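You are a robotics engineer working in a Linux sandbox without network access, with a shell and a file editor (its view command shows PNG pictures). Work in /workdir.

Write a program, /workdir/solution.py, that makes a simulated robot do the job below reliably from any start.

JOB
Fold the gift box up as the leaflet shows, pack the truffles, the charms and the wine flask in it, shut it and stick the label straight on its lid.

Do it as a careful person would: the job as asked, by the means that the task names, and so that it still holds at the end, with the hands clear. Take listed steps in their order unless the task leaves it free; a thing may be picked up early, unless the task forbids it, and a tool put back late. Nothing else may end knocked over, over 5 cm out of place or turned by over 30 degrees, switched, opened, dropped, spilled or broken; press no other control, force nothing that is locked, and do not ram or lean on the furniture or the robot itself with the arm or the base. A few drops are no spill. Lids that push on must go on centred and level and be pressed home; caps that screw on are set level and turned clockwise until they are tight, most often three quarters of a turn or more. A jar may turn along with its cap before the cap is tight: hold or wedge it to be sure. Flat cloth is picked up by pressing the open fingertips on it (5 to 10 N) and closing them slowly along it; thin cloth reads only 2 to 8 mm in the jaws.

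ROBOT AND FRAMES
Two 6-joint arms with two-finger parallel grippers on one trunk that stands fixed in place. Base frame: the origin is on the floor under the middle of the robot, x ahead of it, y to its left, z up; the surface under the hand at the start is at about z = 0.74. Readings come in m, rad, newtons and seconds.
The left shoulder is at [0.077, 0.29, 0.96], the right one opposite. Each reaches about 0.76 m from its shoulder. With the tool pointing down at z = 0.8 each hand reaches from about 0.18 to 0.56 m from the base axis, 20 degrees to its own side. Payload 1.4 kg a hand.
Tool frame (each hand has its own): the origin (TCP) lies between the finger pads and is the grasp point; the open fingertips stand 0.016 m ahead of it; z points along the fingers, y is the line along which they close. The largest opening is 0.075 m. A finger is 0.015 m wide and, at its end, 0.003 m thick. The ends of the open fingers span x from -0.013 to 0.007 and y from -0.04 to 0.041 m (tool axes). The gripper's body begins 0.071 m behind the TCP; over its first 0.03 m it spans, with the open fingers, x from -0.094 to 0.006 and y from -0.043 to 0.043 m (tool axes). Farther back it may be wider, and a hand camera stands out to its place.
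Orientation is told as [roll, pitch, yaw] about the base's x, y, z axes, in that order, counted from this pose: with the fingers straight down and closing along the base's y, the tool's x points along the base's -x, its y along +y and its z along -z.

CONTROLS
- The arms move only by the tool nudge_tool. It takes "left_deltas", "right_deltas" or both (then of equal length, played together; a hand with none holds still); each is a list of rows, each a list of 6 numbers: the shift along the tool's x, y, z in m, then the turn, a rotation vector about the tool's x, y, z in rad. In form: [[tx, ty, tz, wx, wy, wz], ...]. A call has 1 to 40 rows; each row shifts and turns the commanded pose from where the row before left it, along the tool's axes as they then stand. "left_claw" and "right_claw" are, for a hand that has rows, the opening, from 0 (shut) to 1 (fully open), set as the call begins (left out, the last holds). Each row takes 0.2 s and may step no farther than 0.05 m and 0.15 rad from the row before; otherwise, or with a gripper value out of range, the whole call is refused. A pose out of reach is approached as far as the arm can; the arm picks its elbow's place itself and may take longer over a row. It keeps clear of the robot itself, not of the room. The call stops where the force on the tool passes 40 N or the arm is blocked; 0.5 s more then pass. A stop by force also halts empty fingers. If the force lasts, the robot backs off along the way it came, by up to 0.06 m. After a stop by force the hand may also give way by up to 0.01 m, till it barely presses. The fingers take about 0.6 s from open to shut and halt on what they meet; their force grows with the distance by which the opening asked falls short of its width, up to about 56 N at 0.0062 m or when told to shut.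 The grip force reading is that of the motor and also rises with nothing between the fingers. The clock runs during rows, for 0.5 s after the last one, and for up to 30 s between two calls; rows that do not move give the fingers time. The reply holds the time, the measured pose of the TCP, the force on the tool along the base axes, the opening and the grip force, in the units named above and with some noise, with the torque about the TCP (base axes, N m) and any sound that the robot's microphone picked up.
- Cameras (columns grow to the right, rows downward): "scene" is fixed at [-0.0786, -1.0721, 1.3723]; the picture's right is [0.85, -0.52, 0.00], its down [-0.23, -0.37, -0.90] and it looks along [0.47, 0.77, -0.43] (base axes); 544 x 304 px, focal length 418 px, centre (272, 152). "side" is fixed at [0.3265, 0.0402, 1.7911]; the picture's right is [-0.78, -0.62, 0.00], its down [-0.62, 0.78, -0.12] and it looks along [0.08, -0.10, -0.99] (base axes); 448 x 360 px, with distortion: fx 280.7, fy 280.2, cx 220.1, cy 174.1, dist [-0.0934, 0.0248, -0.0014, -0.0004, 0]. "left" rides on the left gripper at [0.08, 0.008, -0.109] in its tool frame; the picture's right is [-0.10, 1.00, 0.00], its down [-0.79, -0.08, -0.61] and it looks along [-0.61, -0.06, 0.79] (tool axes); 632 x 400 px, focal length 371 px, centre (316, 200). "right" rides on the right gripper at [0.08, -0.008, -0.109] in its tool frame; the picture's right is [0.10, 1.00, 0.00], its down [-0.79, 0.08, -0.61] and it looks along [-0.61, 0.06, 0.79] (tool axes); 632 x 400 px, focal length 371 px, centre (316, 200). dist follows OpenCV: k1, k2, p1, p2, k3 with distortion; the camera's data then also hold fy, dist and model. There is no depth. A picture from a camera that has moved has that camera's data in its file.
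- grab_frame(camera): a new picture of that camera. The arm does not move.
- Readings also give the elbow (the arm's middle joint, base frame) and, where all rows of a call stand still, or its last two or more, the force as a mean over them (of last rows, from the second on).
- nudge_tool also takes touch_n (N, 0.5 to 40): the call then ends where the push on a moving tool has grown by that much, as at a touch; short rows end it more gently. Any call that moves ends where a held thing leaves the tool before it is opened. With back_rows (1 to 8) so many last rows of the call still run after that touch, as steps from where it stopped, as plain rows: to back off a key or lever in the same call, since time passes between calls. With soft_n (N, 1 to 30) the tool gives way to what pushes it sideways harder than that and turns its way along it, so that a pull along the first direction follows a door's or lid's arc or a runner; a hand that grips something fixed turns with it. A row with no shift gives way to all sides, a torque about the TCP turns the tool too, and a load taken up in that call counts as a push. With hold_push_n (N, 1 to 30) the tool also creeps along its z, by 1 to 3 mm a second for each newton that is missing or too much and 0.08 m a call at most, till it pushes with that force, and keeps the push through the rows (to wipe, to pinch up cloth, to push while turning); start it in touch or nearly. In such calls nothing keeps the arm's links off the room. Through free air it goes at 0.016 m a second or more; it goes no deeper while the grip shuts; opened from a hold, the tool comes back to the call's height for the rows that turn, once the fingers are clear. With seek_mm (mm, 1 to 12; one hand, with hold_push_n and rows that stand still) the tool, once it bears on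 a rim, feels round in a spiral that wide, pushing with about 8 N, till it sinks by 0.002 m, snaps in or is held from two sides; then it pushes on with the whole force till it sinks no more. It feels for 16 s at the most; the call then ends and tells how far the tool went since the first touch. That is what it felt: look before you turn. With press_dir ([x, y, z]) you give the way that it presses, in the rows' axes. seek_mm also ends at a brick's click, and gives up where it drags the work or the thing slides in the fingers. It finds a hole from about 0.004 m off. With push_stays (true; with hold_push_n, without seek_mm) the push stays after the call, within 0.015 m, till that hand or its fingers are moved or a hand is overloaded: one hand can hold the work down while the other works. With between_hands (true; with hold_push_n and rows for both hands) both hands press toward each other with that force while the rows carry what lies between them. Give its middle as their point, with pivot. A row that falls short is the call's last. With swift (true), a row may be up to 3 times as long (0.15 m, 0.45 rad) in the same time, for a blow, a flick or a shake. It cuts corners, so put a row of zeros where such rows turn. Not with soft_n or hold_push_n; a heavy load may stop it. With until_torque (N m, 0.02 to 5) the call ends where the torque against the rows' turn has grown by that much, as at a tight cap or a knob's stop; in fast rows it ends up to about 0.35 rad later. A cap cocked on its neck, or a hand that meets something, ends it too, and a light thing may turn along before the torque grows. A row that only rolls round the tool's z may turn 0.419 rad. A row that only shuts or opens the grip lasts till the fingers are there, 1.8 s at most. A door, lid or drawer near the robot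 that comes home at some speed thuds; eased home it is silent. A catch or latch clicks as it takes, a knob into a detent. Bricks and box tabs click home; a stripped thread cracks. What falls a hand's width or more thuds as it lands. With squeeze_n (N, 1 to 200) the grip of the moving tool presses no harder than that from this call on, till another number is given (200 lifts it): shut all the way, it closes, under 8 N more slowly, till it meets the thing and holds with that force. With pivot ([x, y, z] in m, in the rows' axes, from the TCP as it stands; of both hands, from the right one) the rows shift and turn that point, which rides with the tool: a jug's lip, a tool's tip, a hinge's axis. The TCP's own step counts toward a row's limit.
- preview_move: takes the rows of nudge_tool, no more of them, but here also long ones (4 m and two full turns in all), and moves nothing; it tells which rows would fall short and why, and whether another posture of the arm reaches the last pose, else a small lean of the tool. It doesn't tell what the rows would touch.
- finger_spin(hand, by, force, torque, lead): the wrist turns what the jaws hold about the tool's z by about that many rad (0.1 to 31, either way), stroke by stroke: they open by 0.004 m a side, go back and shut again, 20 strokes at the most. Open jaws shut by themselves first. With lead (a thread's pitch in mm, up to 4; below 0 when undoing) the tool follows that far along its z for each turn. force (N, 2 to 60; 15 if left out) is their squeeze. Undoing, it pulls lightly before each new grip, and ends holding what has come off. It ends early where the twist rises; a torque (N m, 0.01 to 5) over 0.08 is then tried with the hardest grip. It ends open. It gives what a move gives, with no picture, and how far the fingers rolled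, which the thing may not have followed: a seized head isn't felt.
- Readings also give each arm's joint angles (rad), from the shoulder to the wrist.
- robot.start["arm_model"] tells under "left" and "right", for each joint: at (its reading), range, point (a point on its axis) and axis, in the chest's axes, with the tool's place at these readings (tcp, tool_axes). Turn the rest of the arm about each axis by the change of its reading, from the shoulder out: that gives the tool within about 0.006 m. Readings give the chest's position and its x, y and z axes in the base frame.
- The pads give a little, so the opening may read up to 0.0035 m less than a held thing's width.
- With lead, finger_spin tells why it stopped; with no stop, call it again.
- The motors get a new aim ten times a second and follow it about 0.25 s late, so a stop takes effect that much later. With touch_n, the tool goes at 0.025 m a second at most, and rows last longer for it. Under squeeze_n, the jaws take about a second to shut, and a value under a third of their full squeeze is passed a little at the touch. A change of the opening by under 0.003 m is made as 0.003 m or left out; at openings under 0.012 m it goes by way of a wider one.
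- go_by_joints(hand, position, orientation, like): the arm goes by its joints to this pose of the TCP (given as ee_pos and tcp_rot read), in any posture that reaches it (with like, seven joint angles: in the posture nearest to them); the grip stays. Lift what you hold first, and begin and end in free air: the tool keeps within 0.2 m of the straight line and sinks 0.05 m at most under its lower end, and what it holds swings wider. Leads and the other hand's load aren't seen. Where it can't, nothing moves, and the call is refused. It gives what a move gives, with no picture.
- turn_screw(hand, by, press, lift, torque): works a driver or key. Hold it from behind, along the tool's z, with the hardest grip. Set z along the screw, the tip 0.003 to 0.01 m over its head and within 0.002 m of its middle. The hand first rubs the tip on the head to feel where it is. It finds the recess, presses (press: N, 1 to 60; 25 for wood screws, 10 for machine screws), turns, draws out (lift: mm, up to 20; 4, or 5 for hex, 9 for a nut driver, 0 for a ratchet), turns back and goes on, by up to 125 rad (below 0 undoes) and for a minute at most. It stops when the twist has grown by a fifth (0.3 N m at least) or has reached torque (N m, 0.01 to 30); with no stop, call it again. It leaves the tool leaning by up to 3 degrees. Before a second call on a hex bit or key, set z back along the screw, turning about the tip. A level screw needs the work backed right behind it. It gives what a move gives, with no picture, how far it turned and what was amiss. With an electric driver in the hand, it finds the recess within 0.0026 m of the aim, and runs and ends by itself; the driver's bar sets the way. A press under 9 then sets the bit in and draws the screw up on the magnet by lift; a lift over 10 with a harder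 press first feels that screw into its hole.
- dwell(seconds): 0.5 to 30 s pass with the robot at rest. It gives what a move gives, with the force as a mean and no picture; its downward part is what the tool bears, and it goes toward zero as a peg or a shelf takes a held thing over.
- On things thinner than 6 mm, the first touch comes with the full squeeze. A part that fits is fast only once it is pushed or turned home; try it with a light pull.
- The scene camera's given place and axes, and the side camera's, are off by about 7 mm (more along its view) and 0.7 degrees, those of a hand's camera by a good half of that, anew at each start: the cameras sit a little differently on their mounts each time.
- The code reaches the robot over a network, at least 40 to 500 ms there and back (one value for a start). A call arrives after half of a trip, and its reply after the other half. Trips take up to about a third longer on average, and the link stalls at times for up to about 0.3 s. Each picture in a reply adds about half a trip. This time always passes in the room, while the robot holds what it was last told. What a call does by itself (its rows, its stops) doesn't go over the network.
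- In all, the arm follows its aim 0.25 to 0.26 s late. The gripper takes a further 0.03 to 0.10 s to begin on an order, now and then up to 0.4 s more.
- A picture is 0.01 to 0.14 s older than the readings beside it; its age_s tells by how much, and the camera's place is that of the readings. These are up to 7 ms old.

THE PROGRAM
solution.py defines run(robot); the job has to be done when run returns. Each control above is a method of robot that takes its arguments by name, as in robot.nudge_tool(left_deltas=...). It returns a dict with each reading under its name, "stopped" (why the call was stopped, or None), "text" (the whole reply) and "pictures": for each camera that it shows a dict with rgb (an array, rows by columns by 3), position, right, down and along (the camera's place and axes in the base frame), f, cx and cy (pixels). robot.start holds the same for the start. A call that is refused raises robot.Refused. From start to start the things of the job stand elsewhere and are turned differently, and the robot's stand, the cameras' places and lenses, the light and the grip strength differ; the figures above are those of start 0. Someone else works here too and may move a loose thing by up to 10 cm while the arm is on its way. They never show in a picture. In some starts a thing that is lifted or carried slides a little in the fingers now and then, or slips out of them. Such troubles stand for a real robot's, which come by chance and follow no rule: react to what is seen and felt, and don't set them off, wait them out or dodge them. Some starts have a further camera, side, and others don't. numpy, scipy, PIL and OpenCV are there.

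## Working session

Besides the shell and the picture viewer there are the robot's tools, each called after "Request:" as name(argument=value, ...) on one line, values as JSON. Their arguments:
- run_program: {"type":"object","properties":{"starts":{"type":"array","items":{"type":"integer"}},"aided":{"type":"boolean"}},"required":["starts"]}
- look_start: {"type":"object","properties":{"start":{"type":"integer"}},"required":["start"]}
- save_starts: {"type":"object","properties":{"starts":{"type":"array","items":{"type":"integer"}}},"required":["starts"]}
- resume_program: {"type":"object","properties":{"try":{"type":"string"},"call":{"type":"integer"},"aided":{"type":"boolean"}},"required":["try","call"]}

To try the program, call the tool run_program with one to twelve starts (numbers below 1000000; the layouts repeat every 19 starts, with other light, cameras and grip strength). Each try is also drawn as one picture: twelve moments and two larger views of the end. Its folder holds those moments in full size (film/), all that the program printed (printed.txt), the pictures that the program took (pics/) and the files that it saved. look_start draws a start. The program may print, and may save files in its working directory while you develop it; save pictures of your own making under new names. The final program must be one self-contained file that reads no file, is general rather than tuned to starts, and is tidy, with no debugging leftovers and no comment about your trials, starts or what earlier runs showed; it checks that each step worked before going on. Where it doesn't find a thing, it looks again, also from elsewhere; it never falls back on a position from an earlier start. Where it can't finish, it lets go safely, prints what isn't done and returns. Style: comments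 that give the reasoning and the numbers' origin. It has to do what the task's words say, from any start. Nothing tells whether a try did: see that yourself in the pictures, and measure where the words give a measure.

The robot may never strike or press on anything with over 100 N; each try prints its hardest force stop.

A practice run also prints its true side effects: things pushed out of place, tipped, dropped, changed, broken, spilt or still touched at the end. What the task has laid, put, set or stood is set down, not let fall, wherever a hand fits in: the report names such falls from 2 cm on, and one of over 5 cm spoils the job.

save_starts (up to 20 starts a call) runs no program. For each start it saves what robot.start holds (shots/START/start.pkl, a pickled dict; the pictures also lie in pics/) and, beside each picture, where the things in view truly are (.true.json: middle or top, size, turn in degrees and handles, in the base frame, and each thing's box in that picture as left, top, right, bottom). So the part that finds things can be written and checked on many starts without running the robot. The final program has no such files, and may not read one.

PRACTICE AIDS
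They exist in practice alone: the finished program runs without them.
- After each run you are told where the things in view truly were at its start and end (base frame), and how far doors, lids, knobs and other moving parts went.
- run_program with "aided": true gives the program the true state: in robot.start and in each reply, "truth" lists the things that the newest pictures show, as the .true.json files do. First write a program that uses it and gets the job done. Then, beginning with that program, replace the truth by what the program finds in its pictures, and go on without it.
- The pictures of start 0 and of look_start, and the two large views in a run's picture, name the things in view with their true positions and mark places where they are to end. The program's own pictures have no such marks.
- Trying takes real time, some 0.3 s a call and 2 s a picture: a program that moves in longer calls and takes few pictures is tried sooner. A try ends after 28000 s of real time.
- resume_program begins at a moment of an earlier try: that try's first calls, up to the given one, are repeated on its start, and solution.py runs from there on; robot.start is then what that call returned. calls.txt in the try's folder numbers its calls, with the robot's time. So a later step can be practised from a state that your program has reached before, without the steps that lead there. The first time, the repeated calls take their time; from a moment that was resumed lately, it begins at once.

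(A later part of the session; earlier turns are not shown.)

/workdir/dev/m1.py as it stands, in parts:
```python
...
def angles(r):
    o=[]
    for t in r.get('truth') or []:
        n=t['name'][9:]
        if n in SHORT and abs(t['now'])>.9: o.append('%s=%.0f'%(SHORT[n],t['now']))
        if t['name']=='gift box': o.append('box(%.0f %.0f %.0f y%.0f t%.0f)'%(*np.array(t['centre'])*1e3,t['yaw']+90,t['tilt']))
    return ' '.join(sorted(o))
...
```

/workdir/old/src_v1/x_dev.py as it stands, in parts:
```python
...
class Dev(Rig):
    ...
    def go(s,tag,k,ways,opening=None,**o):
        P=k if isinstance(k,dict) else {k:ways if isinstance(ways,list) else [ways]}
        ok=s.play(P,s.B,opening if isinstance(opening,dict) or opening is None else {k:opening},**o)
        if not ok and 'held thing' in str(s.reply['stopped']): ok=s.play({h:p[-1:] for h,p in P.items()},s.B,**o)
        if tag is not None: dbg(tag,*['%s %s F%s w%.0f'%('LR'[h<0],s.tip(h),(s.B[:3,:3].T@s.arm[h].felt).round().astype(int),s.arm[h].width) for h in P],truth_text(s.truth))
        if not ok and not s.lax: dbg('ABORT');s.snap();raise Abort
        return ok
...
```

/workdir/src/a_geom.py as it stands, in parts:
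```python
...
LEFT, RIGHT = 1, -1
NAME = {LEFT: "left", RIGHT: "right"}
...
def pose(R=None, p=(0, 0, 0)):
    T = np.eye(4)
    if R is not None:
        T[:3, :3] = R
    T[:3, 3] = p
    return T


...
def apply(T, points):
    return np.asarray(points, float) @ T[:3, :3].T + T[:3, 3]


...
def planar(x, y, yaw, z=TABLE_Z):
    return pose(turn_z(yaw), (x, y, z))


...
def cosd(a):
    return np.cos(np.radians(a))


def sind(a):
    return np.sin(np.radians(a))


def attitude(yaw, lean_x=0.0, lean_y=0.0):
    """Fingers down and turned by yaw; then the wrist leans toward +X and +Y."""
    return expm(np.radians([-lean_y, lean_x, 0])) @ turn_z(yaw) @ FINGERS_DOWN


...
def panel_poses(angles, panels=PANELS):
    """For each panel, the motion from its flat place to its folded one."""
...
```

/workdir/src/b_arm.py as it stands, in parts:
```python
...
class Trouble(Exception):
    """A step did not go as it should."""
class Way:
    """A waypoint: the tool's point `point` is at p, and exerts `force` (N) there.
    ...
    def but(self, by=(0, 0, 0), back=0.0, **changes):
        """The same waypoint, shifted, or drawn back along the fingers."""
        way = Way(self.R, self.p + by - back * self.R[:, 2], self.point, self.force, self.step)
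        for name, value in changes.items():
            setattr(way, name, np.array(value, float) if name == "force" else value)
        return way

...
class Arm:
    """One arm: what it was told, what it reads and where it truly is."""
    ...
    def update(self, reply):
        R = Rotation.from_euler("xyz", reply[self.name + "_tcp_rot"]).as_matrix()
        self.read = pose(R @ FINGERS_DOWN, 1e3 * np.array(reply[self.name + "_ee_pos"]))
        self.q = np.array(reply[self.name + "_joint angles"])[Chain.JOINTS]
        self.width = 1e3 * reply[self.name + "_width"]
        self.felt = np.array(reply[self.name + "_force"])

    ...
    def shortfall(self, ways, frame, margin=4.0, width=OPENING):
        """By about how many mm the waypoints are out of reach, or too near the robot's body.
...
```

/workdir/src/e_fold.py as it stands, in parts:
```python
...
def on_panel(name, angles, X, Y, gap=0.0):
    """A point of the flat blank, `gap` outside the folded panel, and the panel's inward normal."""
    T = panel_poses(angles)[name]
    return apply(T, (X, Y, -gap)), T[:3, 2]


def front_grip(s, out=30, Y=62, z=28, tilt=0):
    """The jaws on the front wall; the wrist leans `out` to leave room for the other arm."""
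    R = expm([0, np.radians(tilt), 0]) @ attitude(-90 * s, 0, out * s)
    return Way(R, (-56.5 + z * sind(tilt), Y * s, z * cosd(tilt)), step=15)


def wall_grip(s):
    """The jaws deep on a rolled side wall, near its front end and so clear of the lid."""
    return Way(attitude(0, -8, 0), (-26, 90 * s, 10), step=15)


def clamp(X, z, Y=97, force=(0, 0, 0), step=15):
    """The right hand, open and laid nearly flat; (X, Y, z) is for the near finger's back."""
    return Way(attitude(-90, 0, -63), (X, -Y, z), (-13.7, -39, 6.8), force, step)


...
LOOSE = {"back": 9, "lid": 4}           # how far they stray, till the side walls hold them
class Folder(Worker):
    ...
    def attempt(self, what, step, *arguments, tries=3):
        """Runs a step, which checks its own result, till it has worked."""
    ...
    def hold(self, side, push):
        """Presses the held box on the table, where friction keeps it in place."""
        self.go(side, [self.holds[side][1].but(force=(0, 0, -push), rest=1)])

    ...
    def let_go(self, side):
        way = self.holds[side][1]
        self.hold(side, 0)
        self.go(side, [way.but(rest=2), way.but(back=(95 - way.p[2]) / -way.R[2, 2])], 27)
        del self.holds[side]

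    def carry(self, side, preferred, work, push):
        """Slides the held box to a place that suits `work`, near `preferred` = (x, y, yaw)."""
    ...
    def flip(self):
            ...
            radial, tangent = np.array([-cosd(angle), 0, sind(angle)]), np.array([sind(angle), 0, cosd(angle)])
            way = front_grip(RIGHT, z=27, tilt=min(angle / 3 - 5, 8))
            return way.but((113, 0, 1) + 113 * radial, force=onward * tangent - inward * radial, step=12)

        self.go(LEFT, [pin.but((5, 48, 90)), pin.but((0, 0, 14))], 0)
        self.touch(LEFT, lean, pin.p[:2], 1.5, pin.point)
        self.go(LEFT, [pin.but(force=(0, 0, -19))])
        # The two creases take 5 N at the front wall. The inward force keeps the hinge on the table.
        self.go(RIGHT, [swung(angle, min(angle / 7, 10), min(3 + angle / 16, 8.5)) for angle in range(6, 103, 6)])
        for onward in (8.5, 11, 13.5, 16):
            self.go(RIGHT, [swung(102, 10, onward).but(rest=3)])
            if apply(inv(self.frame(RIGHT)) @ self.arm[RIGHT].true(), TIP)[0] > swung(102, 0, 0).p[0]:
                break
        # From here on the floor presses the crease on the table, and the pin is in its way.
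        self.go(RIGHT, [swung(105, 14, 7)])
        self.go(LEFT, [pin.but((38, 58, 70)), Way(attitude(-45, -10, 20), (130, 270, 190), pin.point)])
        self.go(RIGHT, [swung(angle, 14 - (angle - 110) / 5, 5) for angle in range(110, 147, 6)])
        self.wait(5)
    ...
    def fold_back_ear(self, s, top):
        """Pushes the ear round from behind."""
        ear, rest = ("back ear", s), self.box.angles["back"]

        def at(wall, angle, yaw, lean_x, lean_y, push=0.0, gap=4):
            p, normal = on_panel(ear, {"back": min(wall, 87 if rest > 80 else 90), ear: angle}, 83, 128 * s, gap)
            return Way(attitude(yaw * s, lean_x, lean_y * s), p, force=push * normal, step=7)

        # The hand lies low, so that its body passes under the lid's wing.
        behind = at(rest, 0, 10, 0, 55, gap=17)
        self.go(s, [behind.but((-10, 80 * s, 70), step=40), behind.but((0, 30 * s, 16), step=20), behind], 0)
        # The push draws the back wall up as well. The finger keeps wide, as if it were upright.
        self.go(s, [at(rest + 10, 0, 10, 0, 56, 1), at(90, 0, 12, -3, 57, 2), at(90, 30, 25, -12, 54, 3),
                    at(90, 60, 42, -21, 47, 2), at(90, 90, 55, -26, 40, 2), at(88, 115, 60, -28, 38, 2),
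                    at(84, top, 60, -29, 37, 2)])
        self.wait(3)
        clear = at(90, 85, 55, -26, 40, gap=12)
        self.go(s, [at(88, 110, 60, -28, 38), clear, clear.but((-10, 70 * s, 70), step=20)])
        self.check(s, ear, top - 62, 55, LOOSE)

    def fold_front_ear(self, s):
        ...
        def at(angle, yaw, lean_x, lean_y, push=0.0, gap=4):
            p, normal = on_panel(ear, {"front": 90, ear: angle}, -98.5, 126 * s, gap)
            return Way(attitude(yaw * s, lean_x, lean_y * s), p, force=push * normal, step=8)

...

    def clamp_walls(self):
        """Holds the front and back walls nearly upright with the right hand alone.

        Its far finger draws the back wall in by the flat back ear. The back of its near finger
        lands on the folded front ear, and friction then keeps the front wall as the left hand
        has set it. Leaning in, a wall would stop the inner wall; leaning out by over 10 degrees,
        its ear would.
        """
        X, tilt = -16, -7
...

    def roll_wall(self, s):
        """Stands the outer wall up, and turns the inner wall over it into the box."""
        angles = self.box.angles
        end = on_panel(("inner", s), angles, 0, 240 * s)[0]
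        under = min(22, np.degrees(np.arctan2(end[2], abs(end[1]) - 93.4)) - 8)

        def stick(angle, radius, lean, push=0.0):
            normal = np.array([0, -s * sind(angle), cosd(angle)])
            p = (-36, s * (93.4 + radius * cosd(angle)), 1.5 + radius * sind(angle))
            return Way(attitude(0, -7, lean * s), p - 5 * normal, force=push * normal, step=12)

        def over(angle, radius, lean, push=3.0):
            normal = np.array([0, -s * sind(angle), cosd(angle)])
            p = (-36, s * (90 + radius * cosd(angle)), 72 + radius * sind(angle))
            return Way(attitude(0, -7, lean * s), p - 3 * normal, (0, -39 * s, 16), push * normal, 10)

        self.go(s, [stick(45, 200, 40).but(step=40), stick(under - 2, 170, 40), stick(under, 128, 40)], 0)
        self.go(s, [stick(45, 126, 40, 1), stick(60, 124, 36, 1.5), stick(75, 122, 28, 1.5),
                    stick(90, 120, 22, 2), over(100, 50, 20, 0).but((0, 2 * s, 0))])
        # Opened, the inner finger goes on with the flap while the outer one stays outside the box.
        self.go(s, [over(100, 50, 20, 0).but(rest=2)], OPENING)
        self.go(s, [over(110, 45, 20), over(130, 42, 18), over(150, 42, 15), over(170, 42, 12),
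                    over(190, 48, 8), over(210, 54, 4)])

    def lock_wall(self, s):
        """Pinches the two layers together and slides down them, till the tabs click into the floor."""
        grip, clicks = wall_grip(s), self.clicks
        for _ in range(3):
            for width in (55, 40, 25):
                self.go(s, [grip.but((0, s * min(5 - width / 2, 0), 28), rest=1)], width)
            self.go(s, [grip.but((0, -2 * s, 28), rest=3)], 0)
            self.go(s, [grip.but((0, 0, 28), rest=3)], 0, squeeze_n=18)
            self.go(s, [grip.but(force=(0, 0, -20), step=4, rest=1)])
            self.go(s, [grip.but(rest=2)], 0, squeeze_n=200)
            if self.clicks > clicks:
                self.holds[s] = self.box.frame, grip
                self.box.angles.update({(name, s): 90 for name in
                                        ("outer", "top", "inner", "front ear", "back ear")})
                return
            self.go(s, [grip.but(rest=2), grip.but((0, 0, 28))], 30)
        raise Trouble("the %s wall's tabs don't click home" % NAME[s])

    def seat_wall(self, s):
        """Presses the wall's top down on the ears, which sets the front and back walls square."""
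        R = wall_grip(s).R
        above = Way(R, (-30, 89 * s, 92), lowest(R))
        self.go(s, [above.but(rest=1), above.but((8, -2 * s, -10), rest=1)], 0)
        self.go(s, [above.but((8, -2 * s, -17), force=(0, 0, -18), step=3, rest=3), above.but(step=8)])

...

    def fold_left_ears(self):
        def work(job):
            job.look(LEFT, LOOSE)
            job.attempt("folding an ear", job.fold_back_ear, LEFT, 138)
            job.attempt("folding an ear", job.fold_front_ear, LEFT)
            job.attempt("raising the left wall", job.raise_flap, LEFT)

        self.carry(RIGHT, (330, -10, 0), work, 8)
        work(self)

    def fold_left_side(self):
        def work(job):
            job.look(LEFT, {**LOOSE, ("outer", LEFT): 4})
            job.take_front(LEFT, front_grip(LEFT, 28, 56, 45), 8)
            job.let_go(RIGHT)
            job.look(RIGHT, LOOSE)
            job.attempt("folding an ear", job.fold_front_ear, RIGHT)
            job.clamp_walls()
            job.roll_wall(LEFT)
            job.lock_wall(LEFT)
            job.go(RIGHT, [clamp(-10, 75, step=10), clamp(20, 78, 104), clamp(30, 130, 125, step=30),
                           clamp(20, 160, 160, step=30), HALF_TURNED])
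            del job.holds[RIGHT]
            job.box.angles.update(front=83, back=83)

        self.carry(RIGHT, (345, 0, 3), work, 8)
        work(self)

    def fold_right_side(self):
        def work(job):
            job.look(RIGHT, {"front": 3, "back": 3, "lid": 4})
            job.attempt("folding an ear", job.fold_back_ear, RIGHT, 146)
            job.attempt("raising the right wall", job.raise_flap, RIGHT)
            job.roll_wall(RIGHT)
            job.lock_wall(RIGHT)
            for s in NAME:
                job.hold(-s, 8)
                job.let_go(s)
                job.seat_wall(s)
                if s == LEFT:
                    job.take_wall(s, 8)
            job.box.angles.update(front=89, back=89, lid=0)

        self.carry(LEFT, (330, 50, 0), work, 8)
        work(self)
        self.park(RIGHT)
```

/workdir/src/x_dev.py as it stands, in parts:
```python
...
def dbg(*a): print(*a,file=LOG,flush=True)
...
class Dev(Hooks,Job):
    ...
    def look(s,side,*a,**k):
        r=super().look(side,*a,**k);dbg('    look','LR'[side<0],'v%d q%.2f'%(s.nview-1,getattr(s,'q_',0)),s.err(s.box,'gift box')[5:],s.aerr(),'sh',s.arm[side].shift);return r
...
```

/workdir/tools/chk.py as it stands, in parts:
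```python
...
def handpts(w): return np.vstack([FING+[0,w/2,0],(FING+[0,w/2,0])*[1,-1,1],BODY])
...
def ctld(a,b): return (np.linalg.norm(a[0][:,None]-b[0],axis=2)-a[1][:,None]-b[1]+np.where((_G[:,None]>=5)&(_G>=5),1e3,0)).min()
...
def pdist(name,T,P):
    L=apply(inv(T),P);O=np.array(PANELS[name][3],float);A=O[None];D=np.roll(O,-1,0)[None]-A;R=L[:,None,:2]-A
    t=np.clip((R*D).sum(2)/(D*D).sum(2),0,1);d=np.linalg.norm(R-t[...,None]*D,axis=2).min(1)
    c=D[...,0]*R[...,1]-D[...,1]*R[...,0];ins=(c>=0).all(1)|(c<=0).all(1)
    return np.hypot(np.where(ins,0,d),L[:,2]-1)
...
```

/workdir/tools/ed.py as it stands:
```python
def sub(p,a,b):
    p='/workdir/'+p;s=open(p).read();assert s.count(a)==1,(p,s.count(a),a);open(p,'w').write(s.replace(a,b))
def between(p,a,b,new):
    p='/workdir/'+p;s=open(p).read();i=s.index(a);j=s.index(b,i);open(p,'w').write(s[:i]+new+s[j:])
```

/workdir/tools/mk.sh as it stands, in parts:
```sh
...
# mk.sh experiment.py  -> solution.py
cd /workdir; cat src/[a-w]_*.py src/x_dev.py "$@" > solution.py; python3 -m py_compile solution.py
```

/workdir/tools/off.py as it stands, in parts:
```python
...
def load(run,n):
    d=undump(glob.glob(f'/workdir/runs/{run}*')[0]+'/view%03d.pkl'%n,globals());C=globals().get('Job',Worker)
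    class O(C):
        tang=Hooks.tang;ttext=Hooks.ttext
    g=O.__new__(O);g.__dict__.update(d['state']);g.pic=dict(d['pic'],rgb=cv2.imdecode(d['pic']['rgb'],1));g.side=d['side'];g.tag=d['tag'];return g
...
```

```bash
cd /workdir; cat > tools/l.sh <<'E'
#!/bin/sh
# l.sh [width] [run]
cd /workdir; d=$(ls -d runs/${2}*|tail -1); echo $d
sed -E 's/ [a-zA-Z]+~-?[0-9]+//g; s/ [lr](fe|be|o|t|i)=(8[6-9]|9[0-4])\b//g; s/\[ +/[/g; s/  +/ /g; s/ t0\)/)/; s/; the commanded pose.*//' $d/dbg.txt | cut -c1-${1:-170}; grep -A30 Traceback $d/printed.txt | tail -5
E
tools/l.sh 130
```

```text
runs/087_start7
 look R v22 q0.97 e(-2.7 -1.8 y0.0) sh [-0.3 -0.2 1.0]
77 c39 make_room R | box(383 24 y20)
 look L v24 q0.90 e(-2.4 -1.2 y0.1) sh [0.2 -0.4 -0.8]
108 c35 lift_front | box(384 24 y20)
115 c57 carry R | F=82 box(322 -16 y1 t1)
 look L v26 q0.99 e(-3.3 0.9 y0.3) sh [-0.1 1.8 -1.5]
 c64 L [112 82 16]>[113 83 16] F[1 -1 1] w0 | F=87 box(320 -18 y0)
 c65 L [112 82 2]>[114 87 -2] F[1 0 11] w0 | F=87 box(320 -18 y0)
 c66 L [112 82 2]>[113 88 -3] F[2 0 24] w0 | F=87 box(320 -18 y0)
 c67 R [84 -62 138]>[116 -64 133] F[-4 0 3] w2 | B=111 F=-22 box(402 -20 y4 t111)
 c68 R [84 -62 138]>[116 -64 133] F[-2 -1 4] w2 | B=111 F=-22 box(402 -20 y4 t111)
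 c69 R [90 -62 137]>[118 -64 130] F[-2 -1 8] w2 | B=114 F=-24 box(404 -20 y3 t114)
 c70 L [130 270 190]>[130 270 190] F[5 0 0] w0 | B=115 F=-25 box(404 -19 y3 t115)
 c71 R [154 -62 91]>[147 -65 95] F[4 0 19] w2 | B=140 F=-50 L=9 ro=-4 box(409 -22 y0 t149)
 c73 R [-59 -62 28]>[-58 -60 29] F[-2 -2 6] w2 | B=66 F=84 box(314 -19 y0)
 c74 R [-56 -62 28]>[-56 -63 28] F[-2 -1 14] w2 | B=66 F=89 box(314 -19 y0)
 c75 L [-30 150 145]>[-31 149 145] F[1 -2 0] w75 | B=66 F=89 box(314 -19 y0)
 look L v28 q0.99 e(-1.2 0.5 y-0.4) L-12 sh [-0.3 2.7 -3.5]
156 c63 flip | box(314 -19 y0)
SAVED s2 call 77 t=156
161 c77 carry R | B=66 F=90 box(327 -13 y0)
 look L v30 q0.99 e(-1.8 0.4 y-0.1) L-12 sh [-2.6 2.1 -1.9]
 look L v32 q0.99 e(-2.8 -0.3 y-0.2) lbe+4 L-11 sh [-3.6 4.7 -1.6]
187 c81 fold_back_ear L | box(328 -13 y0)
 look L v34 q0.99 e(-1.7 -0.8 y-0.6) lbe+4 lfe-3 L-11 sh [-1.6 5.3 -0.9]
205 c88 fold_front_ear L | box(330 -13 y-1)
 look L v36 q0.99 e(-2.6 1.4 y-0.6) lo-39 lbe-7 lfe-5 L-11 sh [-0.3 3.8 -2.5]
230 c95 raise_flap L | box(333 -15 y0)
SAVED s3 call 104 t=230
236 c104 carry R | B=68 F=90 lfe=85 lt=4 box(343 0 y4)
 look L v38 q0.98 e(-2.6 0.6 y-0.6) lo-40 lbe-7 lfe-5 L-11 sh [-3.5 4.4 -1.5]
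 look R v40 q0.98 e(-2.6 1.0 y0.0) lbe+4 lfe-5 L-12 sh [-1.9 0.8 -0.1]
 look R v42 q0.99 e(-2.9 0.0 y-0.3) rfe-5 lbe+4 lfe-4 L-12 sh [-0.6 0.2 -1.3]
270 c116 fold_front_ear R | box(348 3 y5)
 c124 R [60 -112 190]>[60 -111 189] F[-3 1 1] w75 | B=69 F=89 lbe=73 lfe=84 lo=37 lt=4 box(348 3 y5)
 c125 R [0 -97 75]>[2 -97 74] F[2 -1 -3] w75 | F=89 lbe=73 lfe=84 lo=37 lt=4 rfe=84 box(348 3 y5)
 c126 L [-62 56 45]>[-63 58 44] F[-1 -1 11] w2 | F=82 lbe=73 lfe=83 lo=37 lt=4 rfe=84 box(347 2 y4)
 c127 R [-16 -97 63]>[-17 -98 56] F[2 -2 8] w75 | B=86 F=83 lbe=78 lfe=83 lo=30 rfe=84 box(347 2 y4)
 c128 L [-62 56 45]>[-61 57 45] F[-1 2 0] w2 | B=86 F=83 lbe=77 lfe=83 lo=30 rfe=84 box(347 2 y4)
 c129 L [-68 83 95]>[-68 83 95] F[2 -1 -2] w27 | B=82 F=89 lfe=83 lo=30 lt=4 rfe=82 box(343 2 y5)
 c130 L [-30 150 145]>[-30 151 146] F[0 0 0] w75 | B=82 lt=4 rfe=82 box(343 2 y5)
 look L v44 q0.98 e(-2.7 -0.8 y-0.6) rfe-4 lfe-3 sh [-0.0 4.0 -0.5]
 c133 L [-57 56 45]>[-56 57 46] F[0 1 0] w28 | F=90 lbe=73 lfe=84 lo=30 lt=4 rfe=82 box(343 2 y5)
 c134 L [-57 56 45]>[-56 56 46] F[0 0 0] w2 | F=90 lbe=73 lfe=84 lo=30 lt=4 rfe=82 box(343 2 y4)
 c135 L [-57 56 45]>[-57 57 45] F[0 1 7] w2 | F=90 lbe=73 lfe=84 lo=30 lt=4 rfe=82 box(343 2 y4)
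 c136 R [-15 -97 75]>[-13 -98 71] F[-1 1 1] w75 | F=90 lbe=73 lfe=83 lo=26 lt=4 rfe=80 box(342 1 y4)
 c137 L [-65 56 44]>[-67 56 44] F[-1 3 13] w2 | F=78 lbe=73 lfe=83 lo=27 rfe=80 box(342 1 y4)
 c138 R [-21 -97 63]>[-20 -98 58] F[3 -1 11] w75 | B=89 F=79 lbe=71 lfe=83 lo=13 rfe=81 box(342 1 y4)
 c139 L [-65 56 44]>[-65 55 45] F[-1 2 1] w2 | B=88 F=79 lbe=71 lfe=83 lo=13 rfe=81 box(342 1 y4)
 c140 L [-75 84 95]>[-74 83 95] F[-1 0 -3] w27 | B=80 F=90 lfe=83 lo=23 lt=3 rfe=78 box(327 1 y6)
 c141 L [-30 150 145]>[-31 152 145] F[-1 0 -1] w75 | B=80 rfe=78 box(327 1 y6)
 look L v46 q0.98 e(-1.7 -0.9 y-0.2) lbe+5 lfe-3 sh [0.8 3.9 -1.1]
 c144 L [-56 56 45]>[-56 57 46] F[0 2 0] w28 | B=80 F=90 lbe=71 lfe=84 lo=23 rfe=78 box(327 1 y6)
 c145 L [-56 56 45]>[-56 57 46] F[2 0 0] w2 | B=80 F=91 lbe=71 lfe=84 lo=23 rfe=78 box(327 1 y6)
 c146 L [-56 56 45]>[-57 58 44] F[0 1 14] w2 | B=80 F=91 lbe=71 lfe=84 lo=23 rfe=78 box(327 1 y6)
 c147 R [-22 -97 75]>[-22 -101 63] F[2 0 -6] w75 | B=88 F=92 lbe=70 lfe=84 lo=13 rfe=77 rw=-2 box(327 0 y6 t2)
 c148 L [-69 56 43]>[-70 57 43] F[-3 4 16] w2 | B=86 F=77 lbe=71 lfe=83 lo=19 rfe=77 box(327 0 y6 t4)
 c149 R [-28 -97 63]>[-26 -97 62] F[3 -2 14] w75 | B=90 F=76 lbe=70 lfe=83 lo=7 rfe=79 box(327 0 y6 t3)
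 c150 L [-69 56 43]>[-69 56 44] F[-3 5 6] w2 | B=90 F=76 lbe=70 lfe=83 lo=7 rfe=79 box(327 0 y6 t3)
 c151 L [-84 85 95]>[-84 84 96] F[0 0 -1] w27 | B=80 F=91 lbe=70 lfe=83 lo=18 rfe=75 box(305 -1 y7)
 c152 L [-30 150 145]>[-30 151 145] F[-1 1 0] w75 | B=80 rfe=75 box(305 -1 y7)
 look L v48 q0.99 e(-1.7 -0.0 y-0.1) rfe+4 lbe+6 lfe-3 sh [1.0 5.1 -2.4]
 c155 L [-55 56 45]>[-55 57 45] F[1 -1 0] w27 | B=80 F=91 lbe=70 lfe=84 lo=18 rfe=75 box(305 -1 y7)
 c156 L [-55 56 45]>[-55 57 45] F[0 0 1] w2 | B=80 F=91 lbe=70 lfe=84 lo=18 rfe=75 box(305 -1 y7)
 c157 L [-55 56 45]>[-55 59 44] F[-1 2 12] w2 | B=80 F=91 lbe=70 lfe=84 lo=18 rfe=75 box(305 -1 y7)
 c158 R [-30 -97 75]>[-27 -101 63] F[3 -2 -6] w75 | B=91 F=92 lbe=70 lfe=84 lo=6 rfe=72 rw=-5 box(304 -1 y6 t2)
 !! left hand out of reach, approached as far as the arm can: row 3 (row 3: the arm would meet the robot's body; short by 0.005 m 
 c159 L [-73 56 42]>[-67 58 43] F[-5 5 22] w2 | F=80 lbe=70 lfe=83 lo=7 rfe=72 box(304 -1 y6 t3)
 c160 R [-36 -97 63]>[-30 -98 62] F[4 -2 12] w75 | F=80 lbe=69 lfe=83 rfe=73 box(304 -2 y6 t2)
 c161 L [-73 56 42]>[-64 58 44] F[-4 7 9] w2 | F=80 lbe=69 lfe=83 rfe=73 box(304 -2 y6 t2)
 c162 L [-94 86 95]>[-76 86 100] F[1 0 -2] w27 | B=84 F=91 lbe=69 lfe=83 lo=12 rfe=69 ro=2 box(285 0 y8 t2)
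 c163 L [-30 150 145]>[-5 152 140] F[-1 1 0] w75 | B=84 lbe=69 rfe=69 ro=2 box(285 0 y8 t2)
 settle off 27.5
 look L v50 q0.98 e(-2.0 -1.5 y-0.6) lo+4 rfe+9 lbe+7 lfe-3 sh [1.0 4.6 -7.5]
348 c123 clamp_walls TROUBLE the front and back walls can't be held upright | box(285 0 y8 t2)
STOP folding the left side wall the front and back walls can't be held upright
```

```bash
cd /workdir; cp src/e_fold.py old/e_fold_clamp.py; PYTHONPATH=tools python3 - <<'E'
from ed import *
between('src/e_fold.py','def clamp(X, z','LOOSE =','')
between('src/e_fold.py','    def clamp_walls(self):','    def roll_wall','')
sub('src/e_fold.py','min(3 + angle / 16, 8.5)) for angle in range(6, 103, 6)])\n        for onward in (8.5, 11, 13.5, 16):','min(3 + angle / 16, 7.5)) for angle in range(6, 103, 6)])\n        for onward in (7.5, 10, 12.5, 15):')
sub('src/e_fold.py','''{"back": min(wall, 87 if rest > 80 else 90), ear: angle}''','''{"back": wall if s == LEFT else min(wall, rest + 4), ear: angle}''')
sub('src/e_fold.py','''        # The push draws the back wall up as well. The finger keeps wide, as if it were upright.''','''        # Till the left side wall holds it, the push draws the back wall up as well.''')
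sub('src/e_fold.py','''on_panel(ear, {"front": 90, ear: angle}''','''on_panel(ear, {"front": min(self.box.angles["front"] + 3, 90), ear: angle}''')
between('src/e_fold.py','    def lock_wall(self, s):','    def seat_wall','''    def pinch_wall(self, s):
        """Presses the two layers together, which also grips the ears between them."""
        grip = wall_grip(s).but((0, 0, 28))
        for width in (55, 40, 25):
            self.go(s, [grip.but((0, s * min(5 - width / 2, 0), 0), rest=1)], width)
        self.go(s, [grip.but((0, -2 * s, 0), rest=3)], 0)
        self.holds[s] = self.box.frame, grip
        self.box.angles.update({(name, s): 90 for name in ("outer", "top", "inner", "front ear", "back ear")})
        self.hold(s, 6)

    def right_back_wall(self):
        """Takes the folded right ear and presses it down, which draws the back wall upright.

        The left hand eases its pinch so far that the other ear can slide.
        """
        ear, rest = ("back ear", RIGHT), self.box.angles["back"]

        def at(wall, push=0.0):
            T = panel_poses({"back": wall, ear: min(self.box.angles[ear], 88)})[ear]
            flat = attitude(90, 0, -43)
            R = np.array([[0, 1, 0], [0, 0, 1], [1, 0, 0]]) @ np.eye(3)
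            z = np.array([-cosd(44), sind(44), 0])
            x = np.array([-sind(44), -cosd(44), 0])
            return Way(T[:3, :3] @ np.c_[x, np.cross(z, x), z], apply(T, (90, -128, 1.3)), force=(0, 0, -push), step=5)

        way = at(rest)
        self.go(RIGHT, [way.but((0, -40, 30), 70, step=40), way.but(back=55, step=15), way.but(step=12)], 30)
        self.go(RIGHT, [way.but(rest=3)], 0)
        self.holds[RIGHT] = self.box.frame, way
        self.go(LEFT, [self.holds[LEFT][1].but(rest=4)], 0, squeeze_n=18)
        for wall in np.linspace(rest, 90, 5):
            self.go(RIGHT, [at(wall, 14).but(rest=1)])
        self.holds[RIGHT] = self.holds[RIGHT][0], at(90)
        self.hold(RIGHT, 18)
        self.box.angles["back"] = 89

    def lock_wall(self, s):
        """Slides down the pinched wall, till the tabs click into the floor."""
        (frame, high), grip, clicks = self.holds[s], wall_grip(s), self.clicks
        for _ in range(2):
            self.go(s, [high.but(rest=3)], 0, squeeze_n=18)
            self.go(s, [grip.but(force=(0, 0, -20), step=4, rest=1)])
            self.go(s, [grip.but(rest=2)], 0, squeeze_n=200)
            self.holds[s] = frame, grip
            if self.clicks > clicks:
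                return
            raise Trouble("the %s wall's tabs don't click home" % NAME[s])

''')
between('src/e_fold.py','    def fold_left_ears(self):','    def fold_right_side','''    def fold_left_ears(self):
        def work(job):
            job.look(LEFT, LOOSE)
            job.attempt("folding an ear", job.fold_back_ear, LEFT, 138)
            job.attempt("folding an ear", job.fold_front_ear, LEFT)
            job.attempt("raising the left wall", job.raise_flap, LEFT)

        self.carry(RIGHT, (330, -10, 0), work, 8)
        work(self)

    def fold_left_side(self):
        def work(job):
            job.holds[RIGHT] = job.holds[RIGHT][0], front_grip(RIGHT, tilt=-2)
            job.hold(RIGHT, 12)
            job.look(LEFT, {**LOOSE, "front": 3, ("outer", LEFT): 4})
            job.roll_wall(LEFT)
            job.pinch_wall(LEFT)
            job.let_go(RIGHT)
            job.look(RIGHT, {**LOOSE, "front": 5})
            job.attempt("folding an ear", job.fold_back_ear, RIGHT, 146)
            job.right_back_wall()
            job.lock_wall(LEFT)
            job.let_go(RIGHT)

        self.carry(RIGHT, (345, 0, 3), work, 8)
        work(self)

''')
sub('src/e_fold.py','''            job.attempt("folding an ear", job.fold_back_ear, RIGHT, 146)
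            job.attempt("raising the right wall", job.raise_flap, RIGHT)
            job.roll_wall(RIGHT)
''','''            job.attempt("folding an ear", job.fold_front_ear, RIGHT)
            job.attempt("raising the right wall", job.raise_flap, RIGHT)
            job.roll_wall(RIGHT)
            job.pinch_wall(RIGHT)
''')
sub('src/x_dev.py','clamp_walls','pinch_wall right_back_wall')
E
cat > v/t32.py <<'E'
import sys;sys.path.insert(0,'/workdir/tools');import chk
from off import *
d=pickle.load(open('shots/7/start.pkl','rb'));A={s:Arm(s,d) for s in NAME};ear='back ear',-1
def way(wall,ea,lean,U,V):
    T=panel_poses({'back':wall,ear:ea})[ear];z=np.array([-cosd(lean),sind(lean),0]);x=np.array([-sind(lean),-cosd(lean),0])
    return Way(T[:3,:3]@np.c_[x,np.cross(z,x),z],apply(T,(U,-V,1.3)),(0,0,0),force=(0,0,-15))
for lean,U,V,ea in((44,90,128,84),(38,90,130,84),(50,90,128,84),(44,90,128,75)):
  for wall in(62,68,80,90):
    w=way(wall,ea,lean,U,V);an={'back':wall,ear:ea,'front':87};PP=panel_poses(an);P=apply(w.pose(),chk.handpts(3)[::2])
    o={chk.nm(n):chk.pdist(n,PP[n],P).min() for n in(('wing',-1),'lid','back','front',('front ear',-1))};o['tab']=P[:,2].min()
    B=planar(345,0,3);o['short']=A[-1].shortfall([w,w.but(back=60)],B,4,30);o['s330']=A[-1].shortfall([w],planar(325,0,0),4,30)
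    o['arms']=chk.ctld(chk.ctl(1,B@wall_grip(1).but((0,0,28)).pose()),chk.ctl(-1,B@w.pose()))
    print(lean,ea,wall,w.p,w.R[:,0],*['%s %.0f'%kv for kv in o.items()])
E
python3 v/t32.py
```

```text
44 84 62 [ 38.8 -93.7  48.3] [-1.0 -0.1 -0.3] wingR 5 lid 10 back 23 front 44 frontER 46 tab 33 short 0 s330 0 arms 63
44 84 68 [ 34.0 -93.7  46.2] [-0.9 -0.1 -0.4] wingR 5 lid 10 back 23 front 35 frontER 36 tab 30 short 0 s330 0 arms 55
44 84 80 [ 25.1 -93.7  40.6] [-0.8 -0.1 -0.6] wingR 5 lid 10 back 23 front 23 frontER 23 tab 25 short 0 s330 0 arms 55
44 84 90 [ 18.7 -93.7  34.5] [-0.7 -0.1 -0.7] wingR 5 lid 10 back 23 front 21 frontER 25 tab 20 short 18 s330 0 arms 70
38 84 62 [ 37.1 -93.9  49.3] [-1.0 -0.1 -0.2] wingR 0 lid 2 back 24 front 54 frontER 56 tab 33 short 0 s330 0 arms 69
38 84 68 [ 32.1 -93.9  47.0] [-1.0 -0.1 -0.3] wingR 0 lid 2 back 24 front 44 frontER 46 tab 31 short 0 s330 0 arms 58
38 84 80 [ 23.1 -93.9  40.9] [-0.9 -0.1 -0.5] wingR 0 lid 2 back 24 front 28 frontER 29 tab 25 short 0 s330 0 arms 50
38 84 90 [ 16.7 -93.9  34.5] [-0.8 -0.1 -0.6] wingR 0 lid 2 back 24 front 28 frontER 29 tab 20 short 7 s330 8 arms 60
50 84 62 [ 38.8 -93.7  48.3] [-0.9 -0.1 -0.4] wingR 16 lid 21 back 22 front 35 frontER 37 tab 32 short 0 s330 0 arms 58
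50 84 68 [ 34.0 -93.7  46.2] [-0.9 -0.1 -0.5] wingR 16 lid 21 back 22 front 27 frontER 28 tab 31 short 0 s330 0 arms 55
50 84 80 [ 25.1 -93.7  40.6] [-0.8 -0.1 -0.6] wingR 16 lid 21 back 22 front 24 frontER 22 tab 26 short 6 s330 3 arms 63
50 84 90 [ 18.7 -93.7  34.5] [-0.6 -0.1 -0.8] wingR 16 lid 21 back 22 front 13 frontER 17 tab 21 short 20 s330 0 arms 83
44 75 62 [ 39.7 -99.5  47.8] [-0.9 -0.2 -0.3] wingR 1 lid 11 back 23 front 49 frontER 46 tab 32 short 0 s330 0 arms 85
44 75 68 [ 34.9 -99.5  45.8] [-0.9 -0.2 -0.4] wingR 1 lid 11 back 23 front 40 frontER 36 tab 30 short 0 s330 0 arms 77
44 75 80 [ 26.1 -99.5  40.4] [-0.8 -0.2 -0.6] wingR 1 lid 11 back 23 front 29 frontER 22 tab 25 short 0 s330 0 arms 76
44 75 90 [ 19.7 -99.5  34.5] [-0.7 -0.2 -0.7] wingR 1 lid 11 back 23 front 18 frontER 23 tab 20 short 16 s330 0 arms 89
```

```bash
cd /workdir && wc -l src/*.py && ls tools dev
```

```text
  180 src/a_geom.py
  221 src/b_arm.py
  365 src/c_vision.py
  288 src/d_worker.py
  432 src/e_fold.py
  310 src/f_pack.py
   12 src/g_run.py
  112 src/x_dev.py
 1920 total
dev:
__pycache__
e1.py
e2.py
e3.py
e4.py
e5.py
e6.py
e7.py
e8.py
e9.py
f1.py
f2.py
f3.py
f4.py
f5.py
f6.py
g1.py
g2.py
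g3.py
g4.py
g5.py
g6.py
g7.py
h1.py
h2.py
j1.py
j2.py
j3.py
k0.py
m0.py
m1.py
m2.py
steps.py

tools:
__pycache__
cal1.py
cal2.py
cal3.py
cal4.py
chk.py
ed.py
fake.py
fakeall.sh
fit0.py
half.json
kin.py
l.sh
last.sh
layouts.py
lk.py
mk.sh
mkstate.py
mont.py
mos.py
off.py
rect.py
selfcol.py
tips.py
up.py
```

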